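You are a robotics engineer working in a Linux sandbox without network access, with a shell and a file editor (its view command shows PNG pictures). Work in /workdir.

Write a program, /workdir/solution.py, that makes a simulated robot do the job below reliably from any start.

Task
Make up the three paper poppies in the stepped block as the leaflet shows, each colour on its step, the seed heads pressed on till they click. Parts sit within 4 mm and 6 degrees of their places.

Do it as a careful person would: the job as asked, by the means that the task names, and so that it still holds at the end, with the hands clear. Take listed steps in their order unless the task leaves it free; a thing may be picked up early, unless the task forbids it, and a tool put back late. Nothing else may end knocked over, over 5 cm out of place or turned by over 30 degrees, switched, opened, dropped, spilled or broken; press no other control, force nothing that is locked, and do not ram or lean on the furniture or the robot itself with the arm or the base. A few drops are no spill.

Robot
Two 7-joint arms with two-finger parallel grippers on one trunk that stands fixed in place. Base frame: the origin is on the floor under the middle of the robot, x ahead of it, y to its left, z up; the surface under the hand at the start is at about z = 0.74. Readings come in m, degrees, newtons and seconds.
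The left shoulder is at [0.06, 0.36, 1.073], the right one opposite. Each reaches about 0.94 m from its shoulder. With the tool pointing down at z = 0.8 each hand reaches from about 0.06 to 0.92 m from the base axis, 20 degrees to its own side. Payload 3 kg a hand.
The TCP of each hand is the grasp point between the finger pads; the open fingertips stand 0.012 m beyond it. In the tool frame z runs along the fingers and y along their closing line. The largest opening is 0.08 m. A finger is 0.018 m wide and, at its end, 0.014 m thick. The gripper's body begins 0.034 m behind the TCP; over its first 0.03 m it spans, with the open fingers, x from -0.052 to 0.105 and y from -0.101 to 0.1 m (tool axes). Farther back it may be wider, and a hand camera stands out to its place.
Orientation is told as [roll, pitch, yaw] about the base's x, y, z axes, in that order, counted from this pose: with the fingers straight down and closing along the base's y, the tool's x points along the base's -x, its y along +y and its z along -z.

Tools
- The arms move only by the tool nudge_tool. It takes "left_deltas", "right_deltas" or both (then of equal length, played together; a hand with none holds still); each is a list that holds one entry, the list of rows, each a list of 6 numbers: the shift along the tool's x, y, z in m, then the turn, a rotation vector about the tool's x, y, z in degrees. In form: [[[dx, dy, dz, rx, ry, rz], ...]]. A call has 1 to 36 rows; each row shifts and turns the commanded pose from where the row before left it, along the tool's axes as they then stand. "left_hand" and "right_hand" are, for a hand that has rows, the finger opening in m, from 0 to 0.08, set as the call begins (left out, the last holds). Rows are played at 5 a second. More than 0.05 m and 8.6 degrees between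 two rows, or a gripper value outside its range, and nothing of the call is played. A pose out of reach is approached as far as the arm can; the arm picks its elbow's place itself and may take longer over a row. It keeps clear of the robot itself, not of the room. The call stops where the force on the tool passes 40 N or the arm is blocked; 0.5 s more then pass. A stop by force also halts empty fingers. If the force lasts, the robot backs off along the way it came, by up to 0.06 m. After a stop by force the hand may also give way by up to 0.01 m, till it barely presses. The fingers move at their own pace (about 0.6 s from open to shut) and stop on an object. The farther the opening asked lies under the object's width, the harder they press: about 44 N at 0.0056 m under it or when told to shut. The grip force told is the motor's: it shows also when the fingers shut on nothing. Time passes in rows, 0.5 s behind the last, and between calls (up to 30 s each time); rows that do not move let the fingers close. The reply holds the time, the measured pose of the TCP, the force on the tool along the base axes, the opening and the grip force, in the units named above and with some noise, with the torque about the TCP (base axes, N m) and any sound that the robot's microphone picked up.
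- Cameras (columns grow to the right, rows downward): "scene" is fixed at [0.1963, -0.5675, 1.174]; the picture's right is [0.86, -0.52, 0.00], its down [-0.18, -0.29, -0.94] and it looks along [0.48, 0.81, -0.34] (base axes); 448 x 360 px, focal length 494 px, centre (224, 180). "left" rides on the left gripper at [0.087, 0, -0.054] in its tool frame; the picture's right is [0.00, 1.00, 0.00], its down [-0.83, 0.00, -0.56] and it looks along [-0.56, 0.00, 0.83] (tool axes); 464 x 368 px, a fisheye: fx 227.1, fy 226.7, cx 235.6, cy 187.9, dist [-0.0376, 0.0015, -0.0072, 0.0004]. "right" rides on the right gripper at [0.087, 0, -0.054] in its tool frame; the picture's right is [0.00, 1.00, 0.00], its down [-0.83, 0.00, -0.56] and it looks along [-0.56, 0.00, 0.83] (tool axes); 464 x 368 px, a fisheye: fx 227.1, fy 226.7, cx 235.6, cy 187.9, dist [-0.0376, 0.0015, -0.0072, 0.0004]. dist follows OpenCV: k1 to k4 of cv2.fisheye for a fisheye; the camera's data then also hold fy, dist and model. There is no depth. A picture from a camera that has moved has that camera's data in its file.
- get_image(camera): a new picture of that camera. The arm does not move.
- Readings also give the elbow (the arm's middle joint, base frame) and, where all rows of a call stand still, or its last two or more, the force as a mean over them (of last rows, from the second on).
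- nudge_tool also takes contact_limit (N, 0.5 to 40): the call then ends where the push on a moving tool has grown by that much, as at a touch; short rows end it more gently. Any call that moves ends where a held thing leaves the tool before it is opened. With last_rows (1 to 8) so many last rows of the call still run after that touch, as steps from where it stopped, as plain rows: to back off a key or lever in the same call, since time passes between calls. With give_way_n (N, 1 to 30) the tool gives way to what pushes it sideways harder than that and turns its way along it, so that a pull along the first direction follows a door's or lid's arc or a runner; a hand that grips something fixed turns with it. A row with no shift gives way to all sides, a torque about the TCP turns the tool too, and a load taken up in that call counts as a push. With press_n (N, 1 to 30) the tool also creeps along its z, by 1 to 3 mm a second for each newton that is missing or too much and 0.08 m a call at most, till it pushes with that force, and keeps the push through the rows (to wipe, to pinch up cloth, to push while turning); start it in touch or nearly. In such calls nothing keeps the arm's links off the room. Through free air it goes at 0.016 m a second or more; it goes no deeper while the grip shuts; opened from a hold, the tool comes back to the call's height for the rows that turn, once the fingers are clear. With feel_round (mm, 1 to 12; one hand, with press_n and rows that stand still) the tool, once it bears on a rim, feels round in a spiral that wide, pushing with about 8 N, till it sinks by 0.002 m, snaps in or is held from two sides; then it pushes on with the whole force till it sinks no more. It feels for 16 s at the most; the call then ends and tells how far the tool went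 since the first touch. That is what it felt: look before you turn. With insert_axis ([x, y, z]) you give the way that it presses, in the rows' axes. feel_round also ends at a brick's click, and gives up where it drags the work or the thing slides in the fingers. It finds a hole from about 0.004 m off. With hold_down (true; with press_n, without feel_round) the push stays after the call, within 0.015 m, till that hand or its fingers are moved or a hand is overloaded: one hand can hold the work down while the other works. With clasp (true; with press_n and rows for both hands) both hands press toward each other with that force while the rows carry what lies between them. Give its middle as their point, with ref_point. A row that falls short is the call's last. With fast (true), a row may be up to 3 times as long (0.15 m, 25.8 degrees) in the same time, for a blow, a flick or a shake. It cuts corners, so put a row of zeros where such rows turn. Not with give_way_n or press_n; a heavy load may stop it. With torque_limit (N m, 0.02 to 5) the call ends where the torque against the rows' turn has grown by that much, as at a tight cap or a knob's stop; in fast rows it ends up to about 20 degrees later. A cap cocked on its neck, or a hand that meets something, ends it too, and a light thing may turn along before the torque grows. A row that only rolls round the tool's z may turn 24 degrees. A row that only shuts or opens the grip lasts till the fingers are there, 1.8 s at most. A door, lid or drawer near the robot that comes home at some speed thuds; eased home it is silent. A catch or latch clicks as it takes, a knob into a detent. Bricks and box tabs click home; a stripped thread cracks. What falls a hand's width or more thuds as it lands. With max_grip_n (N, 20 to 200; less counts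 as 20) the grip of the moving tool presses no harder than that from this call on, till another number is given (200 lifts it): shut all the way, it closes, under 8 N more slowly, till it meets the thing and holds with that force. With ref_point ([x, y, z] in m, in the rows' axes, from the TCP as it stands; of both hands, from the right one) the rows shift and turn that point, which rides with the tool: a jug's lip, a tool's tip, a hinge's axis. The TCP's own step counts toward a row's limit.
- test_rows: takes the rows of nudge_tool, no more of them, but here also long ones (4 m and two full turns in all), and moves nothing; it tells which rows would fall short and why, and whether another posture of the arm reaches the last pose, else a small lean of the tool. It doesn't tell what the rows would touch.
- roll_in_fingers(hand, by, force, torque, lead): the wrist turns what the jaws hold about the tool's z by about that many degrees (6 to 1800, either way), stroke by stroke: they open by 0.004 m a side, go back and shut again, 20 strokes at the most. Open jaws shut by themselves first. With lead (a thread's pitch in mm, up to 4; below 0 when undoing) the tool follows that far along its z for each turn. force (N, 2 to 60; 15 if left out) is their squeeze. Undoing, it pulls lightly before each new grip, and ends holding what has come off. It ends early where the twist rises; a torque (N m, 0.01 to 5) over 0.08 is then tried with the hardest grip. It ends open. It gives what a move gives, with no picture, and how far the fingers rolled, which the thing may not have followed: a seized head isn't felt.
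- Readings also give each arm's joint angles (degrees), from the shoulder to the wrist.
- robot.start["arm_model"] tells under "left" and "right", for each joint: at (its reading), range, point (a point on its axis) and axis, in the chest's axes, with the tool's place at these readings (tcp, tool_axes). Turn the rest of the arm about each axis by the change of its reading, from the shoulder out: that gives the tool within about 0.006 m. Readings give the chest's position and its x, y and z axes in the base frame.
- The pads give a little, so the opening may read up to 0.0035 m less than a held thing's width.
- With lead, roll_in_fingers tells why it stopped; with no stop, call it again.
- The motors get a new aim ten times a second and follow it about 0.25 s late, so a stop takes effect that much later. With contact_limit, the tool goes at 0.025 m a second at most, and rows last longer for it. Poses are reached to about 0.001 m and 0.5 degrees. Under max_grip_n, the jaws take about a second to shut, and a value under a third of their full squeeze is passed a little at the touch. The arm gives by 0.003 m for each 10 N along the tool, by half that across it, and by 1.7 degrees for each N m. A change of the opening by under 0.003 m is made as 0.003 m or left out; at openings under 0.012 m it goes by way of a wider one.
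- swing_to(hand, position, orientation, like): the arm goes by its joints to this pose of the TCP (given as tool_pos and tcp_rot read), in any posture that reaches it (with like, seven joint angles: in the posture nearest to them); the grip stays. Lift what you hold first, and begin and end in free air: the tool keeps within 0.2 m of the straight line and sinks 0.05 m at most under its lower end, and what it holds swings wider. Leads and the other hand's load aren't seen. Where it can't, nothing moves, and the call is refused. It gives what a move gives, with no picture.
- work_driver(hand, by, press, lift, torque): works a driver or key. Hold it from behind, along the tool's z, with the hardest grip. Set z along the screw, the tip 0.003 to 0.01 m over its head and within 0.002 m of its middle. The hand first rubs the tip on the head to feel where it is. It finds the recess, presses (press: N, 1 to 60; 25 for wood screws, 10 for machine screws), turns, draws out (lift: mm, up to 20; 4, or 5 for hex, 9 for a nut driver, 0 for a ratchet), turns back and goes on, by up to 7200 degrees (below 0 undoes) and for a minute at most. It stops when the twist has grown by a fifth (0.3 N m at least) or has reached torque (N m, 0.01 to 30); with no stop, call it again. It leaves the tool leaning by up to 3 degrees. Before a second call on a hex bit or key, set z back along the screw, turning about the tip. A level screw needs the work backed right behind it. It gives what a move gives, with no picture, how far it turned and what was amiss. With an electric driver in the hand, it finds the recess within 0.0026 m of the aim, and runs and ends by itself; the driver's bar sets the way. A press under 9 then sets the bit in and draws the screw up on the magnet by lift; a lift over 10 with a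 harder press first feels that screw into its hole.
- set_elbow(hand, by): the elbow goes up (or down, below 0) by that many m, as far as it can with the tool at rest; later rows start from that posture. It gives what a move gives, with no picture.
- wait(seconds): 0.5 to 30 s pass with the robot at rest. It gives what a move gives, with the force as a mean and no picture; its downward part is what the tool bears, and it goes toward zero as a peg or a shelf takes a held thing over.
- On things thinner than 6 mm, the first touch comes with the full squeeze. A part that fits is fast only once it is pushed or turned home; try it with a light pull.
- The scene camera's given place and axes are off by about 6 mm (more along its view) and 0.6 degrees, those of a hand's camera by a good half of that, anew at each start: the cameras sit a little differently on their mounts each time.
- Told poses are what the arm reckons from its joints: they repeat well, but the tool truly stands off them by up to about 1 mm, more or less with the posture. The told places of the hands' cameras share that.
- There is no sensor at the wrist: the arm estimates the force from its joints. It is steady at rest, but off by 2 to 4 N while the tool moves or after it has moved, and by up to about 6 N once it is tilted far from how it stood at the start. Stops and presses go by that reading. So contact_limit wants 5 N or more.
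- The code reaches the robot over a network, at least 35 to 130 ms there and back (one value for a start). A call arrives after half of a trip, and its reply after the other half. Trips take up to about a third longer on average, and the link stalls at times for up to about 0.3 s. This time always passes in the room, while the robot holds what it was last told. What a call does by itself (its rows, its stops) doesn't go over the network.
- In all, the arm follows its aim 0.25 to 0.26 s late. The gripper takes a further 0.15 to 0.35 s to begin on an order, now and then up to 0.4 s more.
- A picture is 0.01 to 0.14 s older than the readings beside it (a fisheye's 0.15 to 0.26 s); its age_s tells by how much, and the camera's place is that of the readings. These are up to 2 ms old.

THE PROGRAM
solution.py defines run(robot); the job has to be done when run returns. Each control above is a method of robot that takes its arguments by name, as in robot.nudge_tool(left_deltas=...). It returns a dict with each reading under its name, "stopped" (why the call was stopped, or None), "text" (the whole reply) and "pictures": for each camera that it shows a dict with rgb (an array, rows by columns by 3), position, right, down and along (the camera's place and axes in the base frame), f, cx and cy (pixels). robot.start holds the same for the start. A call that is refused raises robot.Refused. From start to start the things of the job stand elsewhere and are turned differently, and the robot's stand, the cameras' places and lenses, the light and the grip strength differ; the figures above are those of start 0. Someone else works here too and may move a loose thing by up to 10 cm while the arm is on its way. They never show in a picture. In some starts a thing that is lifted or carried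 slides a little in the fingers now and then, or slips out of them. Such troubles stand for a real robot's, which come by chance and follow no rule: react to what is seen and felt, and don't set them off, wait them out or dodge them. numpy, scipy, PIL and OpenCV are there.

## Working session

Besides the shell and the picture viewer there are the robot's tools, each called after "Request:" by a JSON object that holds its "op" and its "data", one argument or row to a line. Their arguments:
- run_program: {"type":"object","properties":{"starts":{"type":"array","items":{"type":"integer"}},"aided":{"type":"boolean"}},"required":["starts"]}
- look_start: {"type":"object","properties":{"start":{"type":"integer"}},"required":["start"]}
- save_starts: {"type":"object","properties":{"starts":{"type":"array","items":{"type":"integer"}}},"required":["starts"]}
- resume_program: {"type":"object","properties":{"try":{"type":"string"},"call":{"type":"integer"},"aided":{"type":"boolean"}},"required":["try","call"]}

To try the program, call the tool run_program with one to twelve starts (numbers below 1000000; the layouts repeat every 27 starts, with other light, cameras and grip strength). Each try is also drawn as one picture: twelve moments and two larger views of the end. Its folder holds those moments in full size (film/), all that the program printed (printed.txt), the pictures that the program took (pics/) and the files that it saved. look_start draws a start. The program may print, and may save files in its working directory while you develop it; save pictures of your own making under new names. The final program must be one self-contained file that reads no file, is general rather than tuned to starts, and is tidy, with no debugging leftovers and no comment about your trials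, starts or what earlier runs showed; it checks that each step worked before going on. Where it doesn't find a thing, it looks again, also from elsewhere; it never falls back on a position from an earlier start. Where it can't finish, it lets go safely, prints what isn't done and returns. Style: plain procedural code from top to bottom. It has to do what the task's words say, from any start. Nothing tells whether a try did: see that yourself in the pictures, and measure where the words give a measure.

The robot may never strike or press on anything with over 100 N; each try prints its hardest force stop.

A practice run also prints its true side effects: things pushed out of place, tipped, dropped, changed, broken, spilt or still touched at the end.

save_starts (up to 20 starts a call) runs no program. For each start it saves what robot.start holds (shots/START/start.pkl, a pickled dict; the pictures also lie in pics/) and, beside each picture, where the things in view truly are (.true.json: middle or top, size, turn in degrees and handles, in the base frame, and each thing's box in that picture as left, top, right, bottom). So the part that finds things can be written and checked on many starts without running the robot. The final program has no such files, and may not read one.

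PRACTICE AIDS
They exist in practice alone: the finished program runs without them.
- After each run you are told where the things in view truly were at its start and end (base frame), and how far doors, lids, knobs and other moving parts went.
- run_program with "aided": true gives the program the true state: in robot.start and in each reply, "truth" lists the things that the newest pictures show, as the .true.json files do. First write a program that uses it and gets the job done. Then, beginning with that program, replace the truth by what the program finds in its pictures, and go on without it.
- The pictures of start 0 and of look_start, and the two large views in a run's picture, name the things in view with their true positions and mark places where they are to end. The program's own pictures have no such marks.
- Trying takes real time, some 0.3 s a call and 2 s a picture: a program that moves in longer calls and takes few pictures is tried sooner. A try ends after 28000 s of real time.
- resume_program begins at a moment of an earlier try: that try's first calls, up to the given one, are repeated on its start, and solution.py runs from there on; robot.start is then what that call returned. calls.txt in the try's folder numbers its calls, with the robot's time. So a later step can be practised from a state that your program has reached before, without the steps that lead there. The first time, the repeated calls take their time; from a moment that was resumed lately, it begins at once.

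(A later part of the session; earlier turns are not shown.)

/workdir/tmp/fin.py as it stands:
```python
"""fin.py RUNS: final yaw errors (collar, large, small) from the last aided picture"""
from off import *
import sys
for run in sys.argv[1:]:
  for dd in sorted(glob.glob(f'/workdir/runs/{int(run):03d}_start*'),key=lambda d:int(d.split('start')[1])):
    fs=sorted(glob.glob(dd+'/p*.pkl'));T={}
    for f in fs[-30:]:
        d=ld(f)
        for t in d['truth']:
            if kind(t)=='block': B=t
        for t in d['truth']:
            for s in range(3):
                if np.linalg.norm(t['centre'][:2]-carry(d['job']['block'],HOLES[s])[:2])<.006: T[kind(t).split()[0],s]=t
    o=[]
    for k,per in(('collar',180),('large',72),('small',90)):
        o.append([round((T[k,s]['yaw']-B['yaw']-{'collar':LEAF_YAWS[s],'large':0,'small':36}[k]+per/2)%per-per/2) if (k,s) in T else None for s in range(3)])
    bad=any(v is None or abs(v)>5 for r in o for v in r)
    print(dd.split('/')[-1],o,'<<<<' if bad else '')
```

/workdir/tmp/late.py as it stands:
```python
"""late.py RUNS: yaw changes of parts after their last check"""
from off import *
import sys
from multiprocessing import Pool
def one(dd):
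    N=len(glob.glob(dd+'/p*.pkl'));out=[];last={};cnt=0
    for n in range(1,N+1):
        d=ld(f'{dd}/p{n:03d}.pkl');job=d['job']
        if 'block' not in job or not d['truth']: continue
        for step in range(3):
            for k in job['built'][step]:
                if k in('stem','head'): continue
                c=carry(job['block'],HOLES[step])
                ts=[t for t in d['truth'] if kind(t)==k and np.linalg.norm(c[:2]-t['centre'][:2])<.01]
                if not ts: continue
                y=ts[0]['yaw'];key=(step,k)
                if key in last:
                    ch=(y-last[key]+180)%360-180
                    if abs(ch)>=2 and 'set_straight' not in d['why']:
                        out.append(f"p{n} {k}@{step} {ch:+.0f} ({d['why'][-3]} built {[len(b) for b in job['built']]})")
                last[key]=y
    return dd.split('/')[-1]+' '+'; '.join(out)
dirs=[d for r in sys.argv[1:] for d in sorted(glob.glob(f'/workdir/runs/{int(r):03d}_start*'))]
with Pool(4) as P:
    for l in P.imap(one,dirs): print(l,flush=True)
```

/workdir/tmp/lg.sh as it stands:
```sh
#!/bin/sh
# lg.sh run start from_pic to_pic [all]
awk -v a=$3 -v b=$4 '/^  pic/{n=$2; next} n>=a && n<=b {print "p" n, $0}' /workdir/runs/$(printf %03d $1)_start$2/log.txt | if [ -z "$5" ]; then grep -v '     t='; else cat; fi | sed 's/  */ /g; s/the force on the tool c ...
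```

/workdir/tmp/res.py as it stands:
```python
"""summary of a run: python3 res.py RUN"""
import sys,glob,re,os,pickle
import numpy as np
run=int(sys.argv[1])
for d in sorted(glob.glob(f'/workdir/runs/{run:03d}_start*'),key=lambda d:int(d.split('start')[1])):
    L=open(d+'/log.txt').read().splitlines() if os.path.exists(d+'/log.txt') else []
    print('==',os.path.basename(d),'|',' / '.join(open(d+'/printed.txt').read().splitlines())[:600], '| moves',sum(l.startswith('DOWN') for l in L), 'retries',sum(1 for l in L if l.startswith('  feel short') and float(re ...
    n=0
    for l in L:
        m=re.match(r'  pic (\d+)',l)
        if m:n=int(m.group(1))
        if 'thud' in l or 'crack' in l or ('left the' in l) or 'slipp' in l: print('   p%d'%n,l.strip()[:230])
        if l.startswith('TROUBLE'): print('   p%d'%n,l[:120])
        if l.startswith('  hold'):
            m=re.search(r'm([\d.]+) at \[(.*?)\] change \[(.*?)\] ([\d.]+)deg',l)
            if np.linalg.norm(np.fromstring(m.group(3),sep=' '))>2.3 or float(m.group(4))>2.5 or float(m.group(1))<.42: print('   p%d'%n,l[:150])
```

Request:
{"op": "run_program", "data": {
  "starts": [144,145,146,147,148,149,150,151,152,153,154,155],
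  "aided": true
}}

```text
start 144: the program ran to its end; ended at 1021 s after 662 calls; force stops 0; side effects: none; picture: runs/056_start144/film.png
truly, at the start (base frame, m): stepped block middle [0.67, 0.309, 0.767], turned -91.0 degrees; poppy stem middle [0.762, 0.022, 0.814], turned -74.0 degrees; leaf collar middle [0.547, 0.265, 0.751], turned -93.0 degrees; large orange petal cup middle [0.552, 0.026, 0.754], turned -175.0 degrees; small orange petal cup middle [0.466, 0.345, 0.753], turned -102.0 degrees; poppy stem middle [0.776, -0.028, 0.814], turned -74.0 degrees; leaf collar middle [0.817, 0.184, 0.751], turned 113.0 degrees; large yellow petal cup middle [0.539, 0.497, 0.754], turned 17.0 degrees; small yellow petal cup middle [0.534, 0.142, 0.753], turned 81.0 degrees; poppy stem middle [0.79, -0.078, 0.814], turned -74.0 degrees; leaf collar middle [0.455, -0.097, 0.751], turned -9.0 degrees; large pink petal cup middle [0.784, 0.44, 0.754], turned -144.0 degrees; small pink petal cup middle [0.786, 0.293, 0.753], turned 29.0 degrees; seed head middle [0.591, 0.235, 0.749], turned -21.0 degrees; seed head middle [0.448, 0.188, 0.749], turned 139.0 degrees; seed head middle [0.434, 0.269, 0.749], turned -16.0 degrees
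truly, at the end (base frame, m): stepped block middle [0.67, 0.309, 0.767], turned -91.0 degrees; poppy stem middle [0.669, 0.215, 0.814], turned -60.0 degrees; leaf collar middle [0.669, 0.215, 0.807], turned -71.0 degrees; large orange petal cup middle [0.671, 0.403, 0.896], turned -162.0 degrees; small orange petal cup middle [0.671, 0.403, 0.903], turned -55.0 degrees; poppy stem middle [0.67, 0.309, 0.826], turned -61.0 degrees; leaf collar middle [0.67, 0.309, 0.819], turned 37.0 degrees; large yellow petal cup middle [0.669, 0.309, 0.884], turned -19.0 degrees; small yellow petal cup middle [0.67, 0.309, 0.891], turned 126.0 degrees; poppy stem middle [0.671, 0.403, 0.838], turned -45.0 degrees; leaf collar middle [0.671, 0.402, 0.831], turned -56.0 degrees; large pink petal cup middle [0.669, 0.215, 0.872], turned -164.0 degrees; small pink petal cup middle [0.669, 0.215, 0.879], turned 33.0 degrees; seed head middle [0.671, 0.403, 0.914], turned -37.0 degrees; seed head middle [0.67, 0.309, 0.902], turned -46.0 degrees; seed head middle [0.669, 0.214, 0.891], turned -68.0 degrees
The three poppies are made up.
cpu 34 pics 143 calls 477

start 145: the program ran to its end; ended at 1009 s after 679 calls; force stops 0; side effects: none; picture: runs/056_start145/film.png
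truly, at the start (base frame, m): stepped block middle [0.693, 0.251, 0.767], turned -91.0 degrees; poppy stem middle [0.775, 0.138, 0.814], turned -89.0 degrees; leaf collar middle [0.541, 0.487, 0.751], turned -63.0 degrees; large orange petal cup middle [0.453, 0.06, 0.754], turned 98.0 degrees; small orange petal cup middle [0.589, 0.261, 0.753], turned 177.0 degrees; poppy stem middle [0.776, 0.086, 0.814], turned -89.0 degrees; leaf collar middle [0.503, 0.317, 0.751], turned 91.0 degrees; large yellow petal cup middle [0.398, 0.558, 0.754], turned 105.0 degrees; small yellow petal cup middle [0.789, 0.247, 0.753], turned -48.0 degrees; poppy stem middle [0.776, 0.034, 0.814], turned -89.0 degrees; leaf collar middle [0.555, 0.054, 0.751], turned -102.0 degrees; large pink petal cup middle [0.769, 0.542, 0.754], turned -108.0 degrees; small pink petal cup middle [0.81, 0.408, 0.753], turned 78.0 degrees; seed head middle [0.848, 0.094, 0.749], turned -117.0 degrees; seed head middle [0.614, 0.064, 0.749], turned 109.0 degrees; seed head middle [0.643, 0.472, 0.749], turned 75.0 degrees
truly, at the end (base frame, m): stepped block middle [0.693, 0.251, 0.767], turned -91.0 degrees; poppy stem middle [0.691, 0.157, 0.814], turned -91.0 degrees; leaf collar middle [0.692, 0.251, 0.819], turned -144.0 degrees; large orange petal cup middle [0.694, 0.345, 0.896], turned 126.0 degrees; small orange petal cup middle [0.694, 0.345, 0.903], turned 125.0 degrees; poppy stem middle [0.693, 0.251, 0.826], turned -76.0 degrees; leaf collar middle [0.691, 0.157, 0.807], turned 110.0 degrees; large yellow petal cup middle [0.692, 0.251, 0.884], turned 53.0 degrees; small yellow petal cup middle [0.693, 0.251, 0.891], turned -56.0 degrees; poppy stem middle [0.695, 0.345, 0.838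], turned -61.0 degrees; leaf collar middle [0.694, 0.345, 0.831], turned -54.0 degrees; large pink petal cup middle [0.691, 0.157, 0.872], turned -91.0 degrees; small pink petal cup middle [0.69, 0.157, 0.879], turned 32.0 degrees; seed head middle [0.694, 0.345, 0.914], turned -37.0 degrees; seed head middle [0.691, 0.157, 0.89], turned -52.0 degrees; seed head middle [0.693, 0.251, 0.902], turned -52.0 degrees
The three poppies are made up.
cpu 36 pics 139 calls 489

start 146: the program ran to its end; ended at 807 s after 534 calls; force stops 0; side effects: none; picture: runs/056_start146/film.png
truly, at the start (base frame, m): stepped block middle [0.687, 0.257, 0.767], turned -76.0 degrees; poppy stem middle [0.808, 0.017, 0.814], turned -89.0 degrees; leaf collar middle [0.419, 0.289, 0.751], turned -85.0 degrees; large orange petal cup middle [0.468, -0.008, 0.754], turned -124.0 degrees; small orange petal cup middle [0.718, 0.505, 0.753], turned 115.0 degrees; poppy stem middle [0.808, -0.035, 0.814], turned -89.0 degrees; leaf collar middle [0.539, 0.24, 0.751], turned -107.0 degrees; large yellow petal cup middle [0.547, 0.626, 0.754], turned -2.0 degrees; small yellow petal cup middle [0.708, -0.083, 0.753], turned -129.0 degrees; poppy stem middle [0.809, -0.087, 0.814], turned -89.0 degrees; leaf collar middle [0.412, 0.164, 0.751], turned -16.0 degrees; large pink petal cup middle [0.541, 0.363, 0.754], turned -177.0 degrees; small pink petal cup middle [0.812, 0.451, 0.753], turned -103.0 degrees; seed head middle [0.601, -0.083, 0.749], turned 74.0 degrees; seed head middle [0.565, 0.071, 0.749], turned 126.0 degrees; seed head middle [0.707, 0.037, 0.749], turned 87.0 degrees
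truly, at the end (base frame, m): stepped block middle [0.687, 0.257, 0.767], turned -76.0 degrees; poppy stem middle [0.71, 0.166, 0.814], turned -76.0 degrees; leaf collar middle [0.711, 0.165, 0.807], turned -56.0 degrees; large orange petal cup middle [0.664, 0.348, 0.896], turned -77.0 degrees; small orange petal cup middle [0.664, 0.348, 0.903], turned 47.0 degrees; poppy stem middle [0.687, 0.257, 0.826], turned -76.0 degrees; leaf collar middle [0.688, 0.257, 0.819], turned -128.0 degrees; large yellow petal cup middle [0.687, 0.257, 0.884], turned -5.0 degrees; small yellow petal cup middle [0.687, 0.257, 0.891], turned -130.0 degrees; poppy stem middle [0.664, 0.348, 0.838], turned -60.0 degrees; leaf collar middle [0.664, 0.349, 0.831], turned -41.0 degrees; large pink petal cup middle [0.71, 0.166, 0.872], turned 140.0 degrees; small pink petal cup middle [0.71, 0.166, 0.879], turned -131.0 degrees; seed head middle [0.664, 0.348, 0.914], turned -32.0 degrees; seed head middle [0.71, 0.166, 0.89], turned -62.0 degrees; seed head middle [0.687, 0.257, 0.902], turned -35.0 degrees
The three poppies are made up.
cpu 25 pics 119 calls 382

start 147: the program ran to its end; ended at 962 s after 634 calls; force stops 0; side effects: none; picture: runs/056_start147/film.png
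truly, at the start (base frame, m): stepped block middle [0.665, 0.3, 0.767], turned -90.0 degrees; poppy stem middle [0.77, 0.085, 0.814], turned -75.0 degrees; leaf collar middle [0.45, 0.426, 0.751], turned -72.0 degrees; large orange petal cup middle [0.536, -0.022, 0.754], turned 139.0 degrees; small orange petal cup middle [0.786, 0.456, 0.753], turned -9.0 degrees; poppy stem middle [0.784, 0.035, 0.814], turned -75.0 degrees; leaf collar middle [0.595, 0.371, 0.751], turned -92.0 degrees; large yellow petal cup middle [0.459, 0.548, 0.754], turned 146.0 degrees; small yellow petal cup middle [0.811, 0.195, 0.753], turned -162.0 degrees; poppy stem middle [0.797, -0.015, 0.814], turned -75.0 degrees; leaf collar middle [0.585, 0.109, 0.751], turned -15.0 degrees; large pink petal cup middle [0.673, 0.519, 0.754], turned -18.0 degrees; small pink petal cup middle [0.759, 0.356, 0.753], turned 32.0 degrees; seed head middle [0.425, 0.122, 0.749], turned 3.0 degrees; seed head middle [0.545, 0.367, 0.749], turned 33.0 degrees; seed head middle [0.459, 0.325, 0.749], turned 162.0 degrees
truly, at the end (base frame, m): stepped block middle [0.665, 0.3, 0.767], turned -90.0 degrees; poppy stem middle [0.665, 0.206, 0.814], turned -60.0 degrees; leaf collar middle [0.665, 0.206, 0.807], turned -69.0 degrees; large orange petal cup middle [0.665, 0.395, 0.896], turned -163.0 degrees; small orange petal cup middle [0.665, 0.394, 0.903], turned -58.0 degrees; poppy stem middle [0.665, 0.3, 0.826], turned -45.0 degrees; leaf collar middle [0.665, 0.3, 0.819], turned -143.0 degrees; large yellow petal cup middle [0.665, 0.3, 0.884], turned 126.0 degrees; small yellow petal cup middle [0.665, 0.3, 0.891], turned 129.0 degrees; poppy stem middle [0.665, 0.394, 0.838], turned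 -59.0 degrees; leaf collar middle [0.664, 0.394, 0.831], turned -57.0 degrees; large pink petal cup middle [0.665, 0.206, 0.872], turned -17.0 degrees; small pink petal cup middle [0.665, 0.207, 0.879], turned 35.0 degrees; seed head middle [0.665, 0.3, 0.902], turned -45.0 degrees; seed head middle [0.665, 0.206, 0.891], turned -35.0 degrees; seed head middle [0.665, 0.394, 0.914], turned -45.0 degrees
stem: the collar is not where it was
The three poppies are made up.
cpu 37 pics 143 calls 441

start 148: the program ran to its end; ended at 912 s after 590 calls; force stops 0; side effects: none; picture: runs/056_start148/film.png
truly, at the start (base frame, m): stepped block middle [0.66, 0.288, 0.767], turned -89.0 degrees; poppy stem middle [0.808, 0.021, 0.814], turned -92.0 degrees; leaf collar middle [0.476, 0.357, 0.751], turned -32.0 degrees; large orange petal cup middle [0.666, -0.047, 0.754], turned 71.0 degrees; small orange petal cup middle [0.788, 0.374, 0.753], turned 140.0 degrees; poppy stem middle [0.806, -0.031, 0.814], turned -92.0 degrees; leaf collar middle [0.544, 0.245, 0.751], turned -11.0 degrees; large yellow petal cup middle [0.501, 0.488, 0.754], turned -112.0 degrees; small yellow petal cup middle [0.746, 0.141, 0.753], turned -85.0 degrees; poppy stem middle [0.804, -0.083, 0.814], turned -92.0 degrees; leaf collar middle [0.534, 0.163, 0.751], turned 167.0 degrees; large pink petal cup middle [0.776, 0.494, 0.754], turned -14.0 degrees; small pink petal cup middle [0.781, 0.263, 0.753], turned 88.0 degrees; seed head middle [0.512, -0.03, 0.749], turned 114.0 degrees; seed head middle [0.707, 0.072, 0.749], turned 146.0 degrees; seed head middle [0.509, 0.104, 0.749], turned 16.0 degrees
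truly, at the end (base frame, m): stepped block middle [0.66, 0.288, 0.767], turned -89.0 degrees; poppy stem middle [0.662, 0.194, 0.814], turned -91.0 degrees; leaf collar middle [0.662, 0.194, 0.807], turned -69.0 degrees; large orange petal cup middle [0.657, 0.382, 0.896], turned 129.0 degrees; small orange petal cup middle [0.658, 0.382, 0.903], turned 128.0 degrees; poppy stem middle [0.66, 0.288, 0.826], turned -68.0 degrees; leaf collar middle [0.66, 0.287, 0.819], turned -142.0 degrees; large yellow petal cup middle [0.66, 0.288, 0.884], turned -161.0 degrees; small yellow petal cup middle [0.66, 0.288, 0.891], turned -59.0 degrees; poppy stem middle [0.658, 0.382, 0.838], turned -62.0 degrees; leaf collar middle [0.657, 0.382, 0.831], turned 126.0 degrees; large pink petal cup middle [0.662, 0.194, 0.872], turned -161.0 degrees; small pink petal cup middle [0.662, 0.194, 0.879], turned 37.0 degrees; seed head middle [0.662, 0.194, 0.89], turned -59.0 degrees; seed head middle [0.658, 0.382, 0.914], turned -70.0 degrees; seed head middle [0.66, 0.288, 0.902], turned -35.0 degrees
The three poppies are made up.
cpu 29 pics 130 calls 420

start 149: the program ran to its end; ended at 1000 s after 681 calls; force stops 0; side effects: none; picture: runs/056_start149/film.png
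truly, at the start (base frame, m): stepped block middle [0.652, 0.278, 0.767], turned 96.0 degrees; poppy stem middle [0.772, 0.04, 0.814], turned -91.0 degrees; leaf collar middle [0.691, 0.491, 0.751], turned 101.0 degrees; large orange petal cup middle [0.664, -0.054, 0.754], turned -90.0 degrees; small orange petal cup middle [0.803, 0.344, 0.753], turned 48.0 degrees; poppy stem middle [0.771, -0.012, 0.814], turned -91.0 degrees; leaf collar middle [0.482, 0.359, 0.751], turned -131.0 degrees; large yellow petal cup middle [0.505, 0.485, 0.754], turned -30.0 degrees; small yellow petal cup middle [0.414, 0.184, 0.753], turned -63.0 degrees; poppy stem middle [0.77, -0.064, 0.814], turned -91.0 degrees; leaf collar middle [0.579, 0.087, 0.751], turned -175.0 degrees; large pink petal cup middle [0.789, 0.499, 0.754], turned -17.0 degrees; small pink petal cup middle [0.534, -0.048, 0.753], turned -34.0 degrees; seed head middle [0.556, 0.149, 0.749], turned 10.0 degrees; seed head middle [0.855, -0.016, 0.749], turned 22.0 degrees; seed head middle [0.374, -0.064, 0.749], turned 143.0 degrees
truly, at the end (base frame, m): stepped block middle [0.652, 0.278, 0.767], turned 96.0 degrees; poppy stem middle [0.642, 0.372, 0.814], turned -70.0 degrees; leaf collar middle [0.663, 0.185, 0.831], turned 132.0 degrees; large orange petal cup middle [0.663, 0.185, 0.896], turned -46.0 degrees; small orange petal cup middle [0.663, 0.185, 0.903], turned 43.0 degrees; poppy stem middle [0.652, 0.278, 0.826], turned -71.0 degrees; leaf collar middle [0.642, 0.372, 0.807], turned -65.0 degrees; large yellow petal cup middle [0.652, 0.278, 0.884], turned -47.0 degrees; small yellow petal cup middle [0.652, 0.278, 0.891], turned -48.0 degrees; poppy stem middle [0.663, 0.185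, 0.838], turned -100.0 degrees; leaf collar middle [0.652, 0.278, 0.819], turned -137.0 degrees; large pink petal cup middle [0.642, 0.372, 0.872], turned 168.0 degrees; small pink petal cup middle [0.642, 0.372, 0.879], turned 41.0 degrees; seed head middle [0.652, 0.278, 0.902], turned -45.0 degrees; seed head middle [0.663, 0.185, 0.914], turned -45.0 degrees; seed head middle [0.642, 0.372, 0.891], turned -39.0 degrees
The three poppies are made up.
cpu 33 pics 132 calls 508

start 150: the program ran to its end; ended at 928 s after 625 calls; force stops 0; side effects: none; picture: runs/056_start150/film.png
truly, at the start (base frame, m): stepped block middle [0.405, 0.386, 0.767], turned -89.0 degrees; poppy stem middle [0.814, 0.233, 0.814], turned -91.0 degrees; leaf collar middle [0.548, 0.38, 0.751], turned -73.0 degrees; large orange petal cup middle [0.546, 0.257, 0.754], turned 27.0 degrees; small orange petal cup middle [0.665, 0.527, 0.753], turned 117.0 degrees; poppy stem middle [0.813, 0.181, 0.814], turned -91.0 degrees; leaf collar middle [0.687, 0.216, 0.751], turned 17.0 degrees; large yellow petal cup middle [0.555, 0.585, 0.754], turned -8.0 degrees; small yellow petal cup middle [0.782, 0.003, 0.753], turned 11.0 degrees; poppy stem middle [0.811, 0.129, 0.814], turned -91.0 degrees; leaf collar middle [0.682, 0.009, 0.751], turned -84.0 degrees; large pink petal cup middle [0.79, 0.569, 0.754], turned 2.0 degrees; small pink petal cup middle [0.75, 0.469, 0.753], turned -7.0 degrees; seed head middle [0.754, 0.106, 0.749], turned -71.0 degrees; seed head middle [0.739, 0.339, 0.749], turned -68.0 degrees; seed head middle [0.654, 0.394, 0.749], turned -153.0 degrees
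truly, at the end (base frame, m): stepped block middle [0.405, 0.386, 0.767], turned -89.0 degrees; poppy stem middle [0.404, 0.48, 0.838], turned -105.0 degrees; leaf collar middle [0.405, 0.292, 0.807], turned -70.0 degrees; large orange petal cup middle [0.403, 0.48, 0.896], turned 55.0 degrees; small orange petal cup middle [0.403, 0.481, 0.903], turned 127.0 degrees; poppy stem middle [0.405, 0.386, 0.826], turned -1.0 degrees; leaf collar middle [0.404, 0.48, 0.831], turned -57.0 degrees; large yellow petal cup middle [0.404, 0.386, 0.884], turned -18.0 degrees; small yellow petal cup middle [0.404, 0.386, 0.891], turned 34.0 degrees; leaf collar middle [0.404, 0.386, 0.819], turned 37.0 degrees; large pink petal cup middle [0.405, 0.293, 0.872], turned -163.0 degrees; small pink petal cup middle [0.406, 0.293, 0.879], turned -53.0 degrees; seed head middle [0.403, 0.48, 0.914], turned -38.0 degrees; seed head middle [0.405, 0.292, 0.89], turned -50.0 degrees; seed head middle [0.404, 0.386, 0.902], turned -55.0 degrees; lantern base middle [0.645, -0.38, 0.755], turned -90.0 degrees
The three poppies are made up.
cpu 32 pics 134 calls 441

start 151: the program ran to its end; ended at 1012 s after 676 calls; force stops 0; side effects: none; picture: runs/056_start151/film.png
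truly, at the start (base frame, m): stepped block middle [0.686, 0.207, 0.767], turned -91.0 degrees; poppy stem middle [0.814, 0.045, 0.814], turned -96.0 degrees; leaf collar middle [0.452, 0.299, 0.751], turned -72.0 degrees; large orange petal cup middle [0.685, -0.071, 0.754], turned 39.0 degrees; small orange petal cup middle [0.81, 0.432, 0.753], turned -40.0 degrees; poppy stem middle [0.808, -0.007, 0.814], turned -96.0 degrees; leaf collar middle [0.503, 0.511, 0.751], turned -88.0 degrees; large yellow petal cup middle [0.585, 0.488, 0.754], turned 10.0 degrees; small yellow petal cup middle [0.774, 0.217, 0.753], turned 172.0 degrees; poppy stem middle [0.803, -0.058, 0.814], turned -96.0 degrees; leaf collar middle [0.473, 0.215, 0.751], turned -12.0 degrees; large pink petal cup middle [0.707, 0.436, 0.754], turned -4.0 degrees; small pink petal cup middle [0.789, 0.326, 0.753], turned 177.0 degrees; seed head middle [0.55, 0.398, 0.749], turned -50.0 degrees; seed head middle [0.554, 0.218, 0.749], turned 92.0 degrees; seed head middle [0.55, 0.06, 0.749], turned -123.0 degrees
truly, at the end (base frame, m): stepped block middle [0.686, 0.207, 0.767], turned -91.0 degrees; poppy stem middle [0.685, 0.114, 0.814], turned -82.0 degrees; leaf collar middle [0.685, 0.114, 0.807], turned -71.0 degrees; large orange petal cup middle [0.687, 0.302, 0.896], turned 53.0 degrees; small orange petal cup middle [0.688, 0.302, 0.903], turned -57.0 degrees; poppy stem middle [0.686, 0.207, 0.826], turned -96.0 degrees; leaf collar middle [0.687, 0.301, 0.831], turned -56.0 degrees; large yellow petal cup middle [0.686, 0.207, 0.884], turned -20.0 degrees; small yellow petal cup middle [0.686, 0.207, 0.891], turned 127.0 degrees; poppy stem middle [0.688, 0.301, 0.838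], turned -77.0 degrees; leaf collar middle [0.685, 0.207, 0.819], turned -143.0 degrees; large pink petal cup middle [0.684, 0.114, 0.872], turned -18.0 degrees; small pink petal cup middle [0.684, 0.114, 0.879], turned 125.0 degrees; seed head middle [0.688, 0.301, 0.914], turned -21.0 degrees; seed head middle [0.685, 0.114, 0.89], turned -41.0 degrees; seed head middle [0.686, 0.207, 0.902], turned -74.0 degrees
head: the right hand did not get there: stopped in row 16 (right hand): the held thing left the tool; the commanded pose is now the measured one
The three poppies are made up.
cpu 39 pics 147 calls 478

start 152: the program ran to its end; ended at 968 s after 659 calls; force stops 0; side effects: none; picture: runs/056_start152/film.png
truly, at the start (base frame, m): stepped block middle [0.683, 0.312, 0.767], turned -87.0 degrees; poppy stem middle [0.801, 0.123, 0.814], turned -89.0 degrees; leaf collar middle [0.472, 0.453, 0.751], turned 17.0 degrees; large orange petal cup middle [0.569, 0.133, 0.754], turned -6.0 degrees; small orange petal cup middle [0.795, 0.449, 0.753], turned -62.0 degrees; poppy stem middle [0.802, 0.071, 0.814], turned -89.0 degrees; leaf collar middle [0.44, 0.07, 0.751], turned -75.0 degrees; large yellow petal cup middle [0.41, 0.325, 0.754], turned -127.0 degrees; small yellow petal cup middle [0.58, 0.237, 0.753], turned 180.0 degrees; poppy stem middle [0.802, 0.019, 0.814], turned -89.0 degrees; leaf collar middle [0.711, 0.055, 0.751], turned 100.0 degrees; large pink petal cup middle [0.636, 0.525, 0.754], turned 9.0 degrees; small pink petal cup middle [0.783, 0.309, 0.753], turned 94.0 degrees; seed head middle [0.614, -0.038, 0.749], turned -99.0 degrees; seed head middle [0.642, 0.05, 0.749], turned 180.0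 degrees; seed head middle [0.74, -0.081, 0.749], turned 155.0 degrees
truly, at the end (base frame, m): stepped block middle [0.683, 0.312, 0.767], turned -87.0 degrees; poppy stem middle [0.682, 0.313, 0.826], turned -117.0 degrees; leaf collar middle [0.683, 0.313, 0.819], turned -139.0 degrees; large orange petal cup middle [0.677, 0.406, 0.896], turned 57.0 degrees; small orange petal cup middle [0.677, 0.406, 0.903], turned -53.0 degrees; poppy stem middle [0.687, 0.219, 0.814], turned -42.0 degrees; leaf collar middle [0.687, 0.219, 0.807], turned -66.0 degrees; large yellow petal cup middle [0.682, 0.313, 0.884], turned -159.0 degrees; small yellow petal cup middle [0.682, 0.313, 0.891], turned 130.0 degrees; poppy stem middle [0.678, 0.406, 0.838], turned -87.0 degrees; leaf collar middle [0.677, 0.406, 0.831], turned 129.0 degrees; large pink petal cup middle [0.688, 0.219, 0.872], turned 57.0 degrees; small pink petal cup middle [0.688, 0.219, 0.879], turned 39.0 degrees; seed head middle [0.677, 0.406, 0.914], turned -27.0 degrees; seed head middle [0.682, 0.313, 0.902], turned -57.0 degrees; seed head middle [0.687, 0.219, 0.89], turned -48.0 degrees
The three poppies are made up.
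cpu 37 pics 133 calls 468

start 153: the program ran to its end; ended at 1190 s after 767 calls; force stops 0; side effects: none; picture: runs/056_start153/film.png
truly, at the start (base frame, m): stepped block middle [0.665, 0.25, 0.767], turned -90.0 degrees; poppy stem middle [0.713, 0.054, 0.814], turned -96.0 degrees; leaf collar middle [0.771, 0.343, 0.751], turned 116.0 degrees; large orange petal cup middle [0.516, 0.108, 0.754], turned 116.0 degrees; small orange petal cup middle [0.792, 0.455, 0.753], turned -60.0 degrees; poppy stem middle [0.707, 0.002, 0.814], turned -96.0 degrees; leaf collar middle [0.451, 0.359, 0.751], turned 48.0 degrees; large yellow petal cup middle [0.528, 0.59, 0.754], turned 85.0 degrees; small yellow petal cup middle [0.799, 0.155, 0.753], turned -136.0 degrees; poppy stem middle [0.701, -0.05, 0.814], turned -96.0 degrees; leaf collar middle [0.536, 0.478, 0.751], turned 25.0 degrees; large pink petal cup middle [0.666, 0.47, 0.754], turned -7.0 degrees; small pink petal cup middle [0.818, 0.247, 0.753], turned -87.0 degrees; seed head middle [0.574, 0.219, 0.749], turned -73.0 degrees; seed head middle [0.54, 0.293, 0.749], turned 41.0 degrees; seed head middle [0.568, 0.013, 0.749], turned -40.0 degrees
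truly, at the end (base frame, m): stepped block middle [0.665, 0.25, 0.767], turned -90.0 degrees; poppy stem middle [0.665, 0.156, 0.814], turned -96.0 degrees; leaf collar middle [0.665, 0.156, 0.807], turned -70.0 degrees; large orange petal cup middle [0.665, 0.344, 0.896], turned -162.0 degrees; small orange petal cup middle [0.665, 0.344, 0.903], turned -57.0 degrees; poppy stem middle [0.665, 0.25, 0.826], turned -82.0 degrees; leaf collar middle [0.665, 0.25, 0.819], turned 37.0 degrees; large yellow petal cup middle [0.664, 0.25, 0.884], turned 54.0 degrees; small yellow petal cup middle [0.665, 0.25, 0.891], turned 127.0 degrees; poppy stem middle [0.665, 0.344, 0.838], turned -65.0 degrees; leaf collar middle [0.665, 0.344, 0.831], turned -55.0 degrees; large pink petal cup middle [0.665, 0.157, 0.872], turned -17.0 degrees; small pink petal cup middle [0.665, 0.157, 0.879], turned -146.0 degrees; seed head middle [0.665, 0.25, 0.902], turned -50.0 degrees; seed head middle [0.665, 0.156, 0.89], turned -67.0 degrees; seed head middle [0.665, 0.344, 0.914], turned -46.0 degrees
stem: the collar is not where it was
stem: the collar is not where it was
stem: the head is not where it was
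The three poppies are made up.
cpu 59 pics 170 calls 528

start 154: the program ran to its end; ended at 943 s after 617 calls; force stops 0; side effects: none; picture: runs/056_start154/film.png
truly, at the start (base frame, m): stepped block middle [0.665, 0.251, 0.767], turned -89.0 degrees; poppy stem middle [0.812, 0.031, 0.814], turned -85.0 degrees; leaf collar middle [0.443, 0.304, 0.751], turned -12.0 degrees; large orange petal cup middle [0.465, -0.007, 0.754], turned -162.0 degrees; small orange petal cup middle [0.757, 0.395, 0.753], turned 73.0 degrees; poppy stem middle [0.817, -0.02, 0.814], turned -85.0 degrees; leaf collar middle [0.559, 0.24, 0.751], turned 60.0 degrees; large yellow petal cup middle [0.625, 0.469, 0.754], turned -108.0 degrees; small yellow petal cup middle [0.802, 0.143, 0.753], turned -69.0 degrees; poppy stem middle [0.822, -0.072, 0.814], turned -85.0 degrees; leaf collar middle [0.513, 0.129, 0.751], turned 50.0 degrees; large pink petal cup middle [0.774, 0.507, 0.754], turned -110.0 degrees; small pink petal cup middle [0.797, 0.261, 0.753], turned 73.0 degrees; seed head middle [0.664, 0.079, 0.749], turned 30.0 degrees; seed head middle [0.737, -0.043, 0.749], turned 4.0 degrees; seed head middle [0.457, 0.229, 0.749], turned -34.0 degrees
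truly, at the end (base frame, m): stepped block middle [0.665, 0.251, 0.767], turned -89.0 degrees; poppy stem middle [0.667, 0.158, 0.814], turned -84.0 degrees; leaf collar middle [0.663, 0.345, 0.831], turned -53.0 degrees; large orange petal cup middle [0.663, 0.345, 0.896], turned -89.0 degrees; small orange petal cup middle [0.663, 0.345, 0.903], turned 37.0 degrees; poppy stem middle [0.665, 0.251, 0.826], turned -85.0 degrees; leaf collar middle [0.667, 0.158, 0.807], turned 110.0 degrees; large yellow petal cup middle [0.665, 0.252, 0.884], turned -90.0 degrees; small yellow petal cup middle [0.665, 0.251, 0.891], turned -145.0 degrees; poppy stem middle [0.663, 0.345, 0.838], turned -69.0 degrees; leaf collar middle [0.665, 0.251, 0.819], turned 39.0 degrees; large pink petal cup middle [0.667, 0.158, 0.872], turned 125.0 degrees; small pink petal cup middle [0.667, 0.158, 0.879], turned 37.0 degrees; seed head middle [0.667, 0.158, 0.89], turned -80.0 degrees; seed head middle [0.663, 0.345, 0.914], turned -43.0 degrees; seed head middle [0.665, 0.251, 0.902], turned -66.0 degrees
The three poppies are made up.
cpu 35 pics 134 calls 434

start 155: the program ran to its end; ended at 859 s after 598 calls; force stops 0; side effects: none; picture: runs/056_start155/film.png
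truly, at the start (base frame, m): stepped block middle [0.633, 0.284, 0.767], turned -97.0 degrees; poppy stem middle [0.807, 0.039, 0.814], turned -90.0 degrees; leaf collar middle [0.796, 0.184, 0.751], turned 32.0 degrees; large orange petal cup middle [0.624, -0.096, 0.754], turned 132.0 degrees; small orange petal cup middle [0.78, 0.456, 0.753], turned 172.0 degrees; poppy stem middle [0.806, -0.013, 0.814], turned -90.0 degrees; leaf collar middle [0.498, 0.207, 0.751], turned 155.0 degrees; large yellow petal cup middle [0.441, 0.344, 0.754], turned -74.0 degrees; small yellow petal cup middle [0.576, 0.018, 0.753], turned -127.0 degrees; poppy stem middle [0.806, -0.065, 0.814], turned -90.0 degrees; leaf collar middle [0.745, 0.091, 0.751], turned -95.0 degrees; large pink petal cup middle [0.564, 0.508, 0.754], turned -176.0 degrees; small pink petal cup middle [0.78, 0.291, 0.753], turned -163.0 degrees; seed head middle [0.547, 0.099, 0.749], turned -153.0 degrees; seed head middle [0.649, 0.092, 0.749], turned -40.0 degrees; seed head middle [0.386, 0.106, 0.749], turned 169.0 degrees
truly, at the end (base frame, m): stepped block middle [0.633, 0.284, 0.767], turned -97.0 degrees; poppy stem middle [0.622, 0.191, 0.814], turned -97.0 degrees; leaf collar middle [0.645, 0.378, 0.831], turned -61.0 degrees; large orange petal cup middle [0.645, 0.378, 0.896], turned -170.0 degrees; small orange petal cup middle [0.645, 0.378, 0.903], turned 121.0 degrees; poppy stem middle [0.633, 0.284, 0.826], turned -83.0 degrees; leaf collar middle [0.622, 0.191, 0.807], turned 103.0 degrees; large yellow petal cup middle [0.633, 0.284, 0.884], turned -98.0 degrees; small yellow petal cup middle [0.633, 0.284, 0.891], turned -65.0 degrees; poppy stem middle [0.645,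 0.378, 0.838], turned -68.0 degrees; leaf collar middle [0.633, 0.284, 0.819], turned -144.0 degrees; large pink petal cup middle [0.621, 0.191, 0.872], turned 119.0 degrees; small pink petal cup middle [0.622, 0.191, 0.879], turned 117.0 degrees; seed head middle [0.633, 0.284, 0.903], turned -62.0 degrees; seed head middle [0.645, 0.378, 0.914], turned -51.0 degrees; seed head middle [0.622, 0.191, 0.89], turned -76.0 degrees
The three poppies are made up.
cpu 30 pics 127 calls 437
```

```bash
cd /workdir/tmp; python3 fin.py 56; python3 late.py 56 | awk 'NF>1'; python3 res.py 56 | grep -v "  hold" | cut -c1-200; ./lg.sh 56 153 11 55 | cut -c1-150
```

```text
056_start144 [[0, 1, 0], [1, 0, -1], [0, 1, -2]] 
056_start145 [[2, 0, 1], [1, 0, 0], [0, -1, -3]] 
056_start146 [[0, 1, 0], [-1, -1, 0], [-3, 0, -1]] 
056_start147 [[-1, 0, 1], [-1, 0, 1], [-4, 3, -1]] 
056_start148 [[0, 0, 0], [2, 0, 0], [1, -6, 0]] <<<<
056_start149 [[1, 0, -1], [2, 1, 0], [1, 0, -1]] 
056_start150 [[-3, -1, -1], [0, -1, -2], [0, -3, 0]] 
056_start151 [[0, 1, 0], [0, -1, 1], [-2, 2, 0]] 
056_start152 [[1, 1, 1], [0, 0, 0], [-2, 1, 0]] 
056_start153 [[0, 0, 0], [0, 0, 1], [-3, 1, -2]] 
056_start154 [[1, 1, -1], [0, -1, -2], [0, -2, 0]] 
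056_start155 [[1, 6, 0], [-1, -1, 0], [2, -4, -2]] <<<<
056_start148 p120 small yellow@1 -5 (check_seated built [4, 4, 5])
056_start155 p117 collar@1 +7 (check_seated built [4, 4, 5])
== 056_start144 | The three poppies are made up. / cpu 34 pics 143 calls 477 | moves 6 retries 0
== 056_start145 | The three poppies are made up. / cpu 36 pics 139 calls 489 | moves 6 retries 0
== 056_start146 | The three poppies are made up. / cpu 25 pics 119 calls 382 | moves 0 retries 0
== 056_start147 | stem: the collar is not where it was / The three poppies are made up. / cpu 37 pics 143 calls 441 | moves 4 retries 0
   p12 TROUBLE the collar is not where it was match 0.0
== 056_start148 | The three poppies are made up. / cpu 29 pics 130 calls 420 | moves 3 retries 0
== 056_start149 | The three poppies are made up. / cpu 33 pics 132 calls 508 | moves 1 retries 1
== 056_start150 | The three poppies are made up. / cpu 32 pics 134 calls 441 | moves 5 retries 0
== 056_start151 | head: the right hand did not get there: stopped in row 16 (right hand): the held thing left the tool; the commanded pose is now the measured one / The three poppies are made up. / cp
   p115 t=738 r n=33 move [ 501.8  -67.3 1029.7] [-0.3, -17.0, -11.0] F [0.5, -0.5, -0.1] op 0.0 stopped in row 16 (right hand): the held thing left the tool; the commanded pose is now the measured on
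   p115 TROUBLE the right hand did not get there: stopped in row 16 (right hand): the held thing left the tool; the commanded pose is now the measured one match 0.8926174496644296
   p115 TROUBLE the right hand did not get there: stopped in row 16 (right hand): the held thing left the tool; the commanded po
== 056_start152 | The three poppies are made up. / cpu 37 pics 133 calls 468 | moves 4 retries 0
== 056_start153 | stem: the collar is not where it was / stem: the collar is not where it was / stem: the head is not where it was / The three poppies are made up. / cpu 59 pics 170 calls 528 | moves 
   p12 TROUBLE the collar is not where it was match 0.0
   p25 TROUBLE the collar is not where it was match 0.3609022556390977
   p48 TROUBLE the head is not where it was match 0.012658227848101266
== 056_start154 | The three poppies are made up. / cpu 35 pics 134 calls 434 | moves 5 retries 0
== 056_start155 | The three poppies are made up. / cpu 30 pics 127 calls 437 | moves 2 retries 0
p11 SURVEYED 15 of 15 [array([ 1.1, -3. , 5.4]), array([-2. , 2.5, 2.3])]
p11 TAKE collar at [772.6 344.2 739.8] build=False [(2.0, 'l', -19, 0), (1.9, 'l', 6, 0), (1.9, 'l', 26, 0)]
p12 TROUBLE the collar is not where it was match 0.0
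p12 SURVEY
p23 SURVEYED 15 of 15 [array([ 1.1, -3. , 5.4]), array([-2. , 2.5, 2.3])]
p23 TAKE collar at [735.3 295.7 739.7] build=False [(0.9, 'l', 10, 0), (0.6, 'l', -170, 0), (-0.0, 'l', -15, 0)]
p24 close collar v1 m0.56 moved [-2.7 0.6 0.2] est-true [-1.4 -0.6 -0.1] tilt 0.0/0 yaw -59/121.0
p24 feel short [-0.1 0.3 0.9]
p25 TROUBLE the collar is not where it was match 0.3609022556390977
p25 SURVEY
p36 SURVEYED 15 of 15 [array([ 1.1, -3. , 5.4]), array([-2. , 2.5, 2.3])]
p36 TAKE collar at [735. 296.3 739.5] build=False [(0.6, 'l', -168, 0), (-0.6, 'l', 12, 0), (-0.9, 'l', -193, 0)]
p37 close collar v1 m0.92 moved [-0.4 0.8 0.5] est-true [ 0.6 0.1 -0. ] tilt 0.0/0 yaw -59/121.0
p37 feel short [0.5 0.2 0.9]
p38 close collar v2 m0.80 moved [ 0.1 -0.1 0.1] est-true [0.7 0. 0. ] tilt 0.0/0 yaw -59/121.0
p38 DOWN collar
p38 feel short [0.1 0.5 1.8]
p39 close collar v1 m0.92 moved [-0.8 0. -0.1] est-true [-0.8 0. -0. ] tilt 0.0/0 yaw 78/-102.0
p39 TAKE small yellow at [800. 154.3 739.3] build=False [(3.7, 'l', -15, 0), (3.7, 'l', 0, 0), (3.6, 'l', 15, 0)]
p40 close small yellow v1 m0.96 moved [-1.8 0.8 0.7] est-true [-0.8 0.1 0.5] tilt 0.0/0 yaw 135/-136.0
p40 feel short [ 0.6 -0.4 0.6]
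p41 close small yellow v2 m0.94 moved [-0. 0.1 0.1] est-true [-0.8 0.2 0.7] tilt 0.0/0 yaw 135/-136.0
p41 DOWN small yellow
p41 feel short [-0.1 0.2 0.1]
p42 close small yellow v1 m0.98 moved [-0.4 -0.2 -0. ] est-true [-0.4 0.8 0.6] tilt 0.0/0 yaw 45/134.0
p42 TAKE small pink at [819.1 246.4 739.1] build=False [(2.9, 'l', 0, 0), (2.6, 'l', 15, 0), (2.4, 'l', -165, 30)]
p43 close small pink v1 m0.97 moved [-3.1 0.8 0.6] est-true [-2. 0.2 0.3] tilt 0.0/0 yaw 93/-87.0
p43 feel short [ 0.3 0. -0.2]
p44 close small pink v2 m0.76 moved [ 0.2 -0.1 -0.2] est-true [-1.8 0.1 0. ] tilt 0.0/0 yaw 94/-87.0
p44 DOWN small pink
p44 feel short [ 0.3 -1.2 0.4]
p45 close small pink v1 m0.99 moved [ 0.2 -1.8 -0. ] est-true [0.2 0.2 0. ] tilt 0.0/0 yaw 3/-176.0
p45 TAKE head at [525.8 282.7 748.9] build=False [(2.9, 'l', -119, 0), (2.9, 'l', 21, 0), (2.9, 'l', -139, 0)]
p46 close head v1 m0.83 moved [1.6 1. 0.2] est-true [-0.7 0.7 0. ] tilt 90.0/90 yaw 40/41.0
p46 feel short [ 0.5 0.2 -0.8]
p47 close head v2 m0.69 moved [ 0.2 -0.3 -0.1] est-true [-0.7 0.6 -0. ] tilt 90.0/90 yaw 41/41.0
p47 DOWN head
p47 feel short [ 1.7 0.4 -0.4]
p48 TROUBLE the head is not where it was match 0.012658227848101266
p48 SURVEY
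```

```bash
cd /workdir; ls; cat mk.sh; wc -l dev/p*.py
```

```text
dev
mk.sh
pics
runs
shots
solution.py
start0
tmp
#!/bin/sh
cd /workdir
cat dev/p[1-9].py > solution.py
[ "$1" = final ] || cat dev/dbg.py >> solution.py
python3 -m py_compile solution.py && rm -rf __pycache__ && wc -l solution.py
  124 dev/p1.py
  266 dev/p2.py
  174 dev/p3.py
  240 dev/p4.py
  573 dev/p5.py
 1377 total
```

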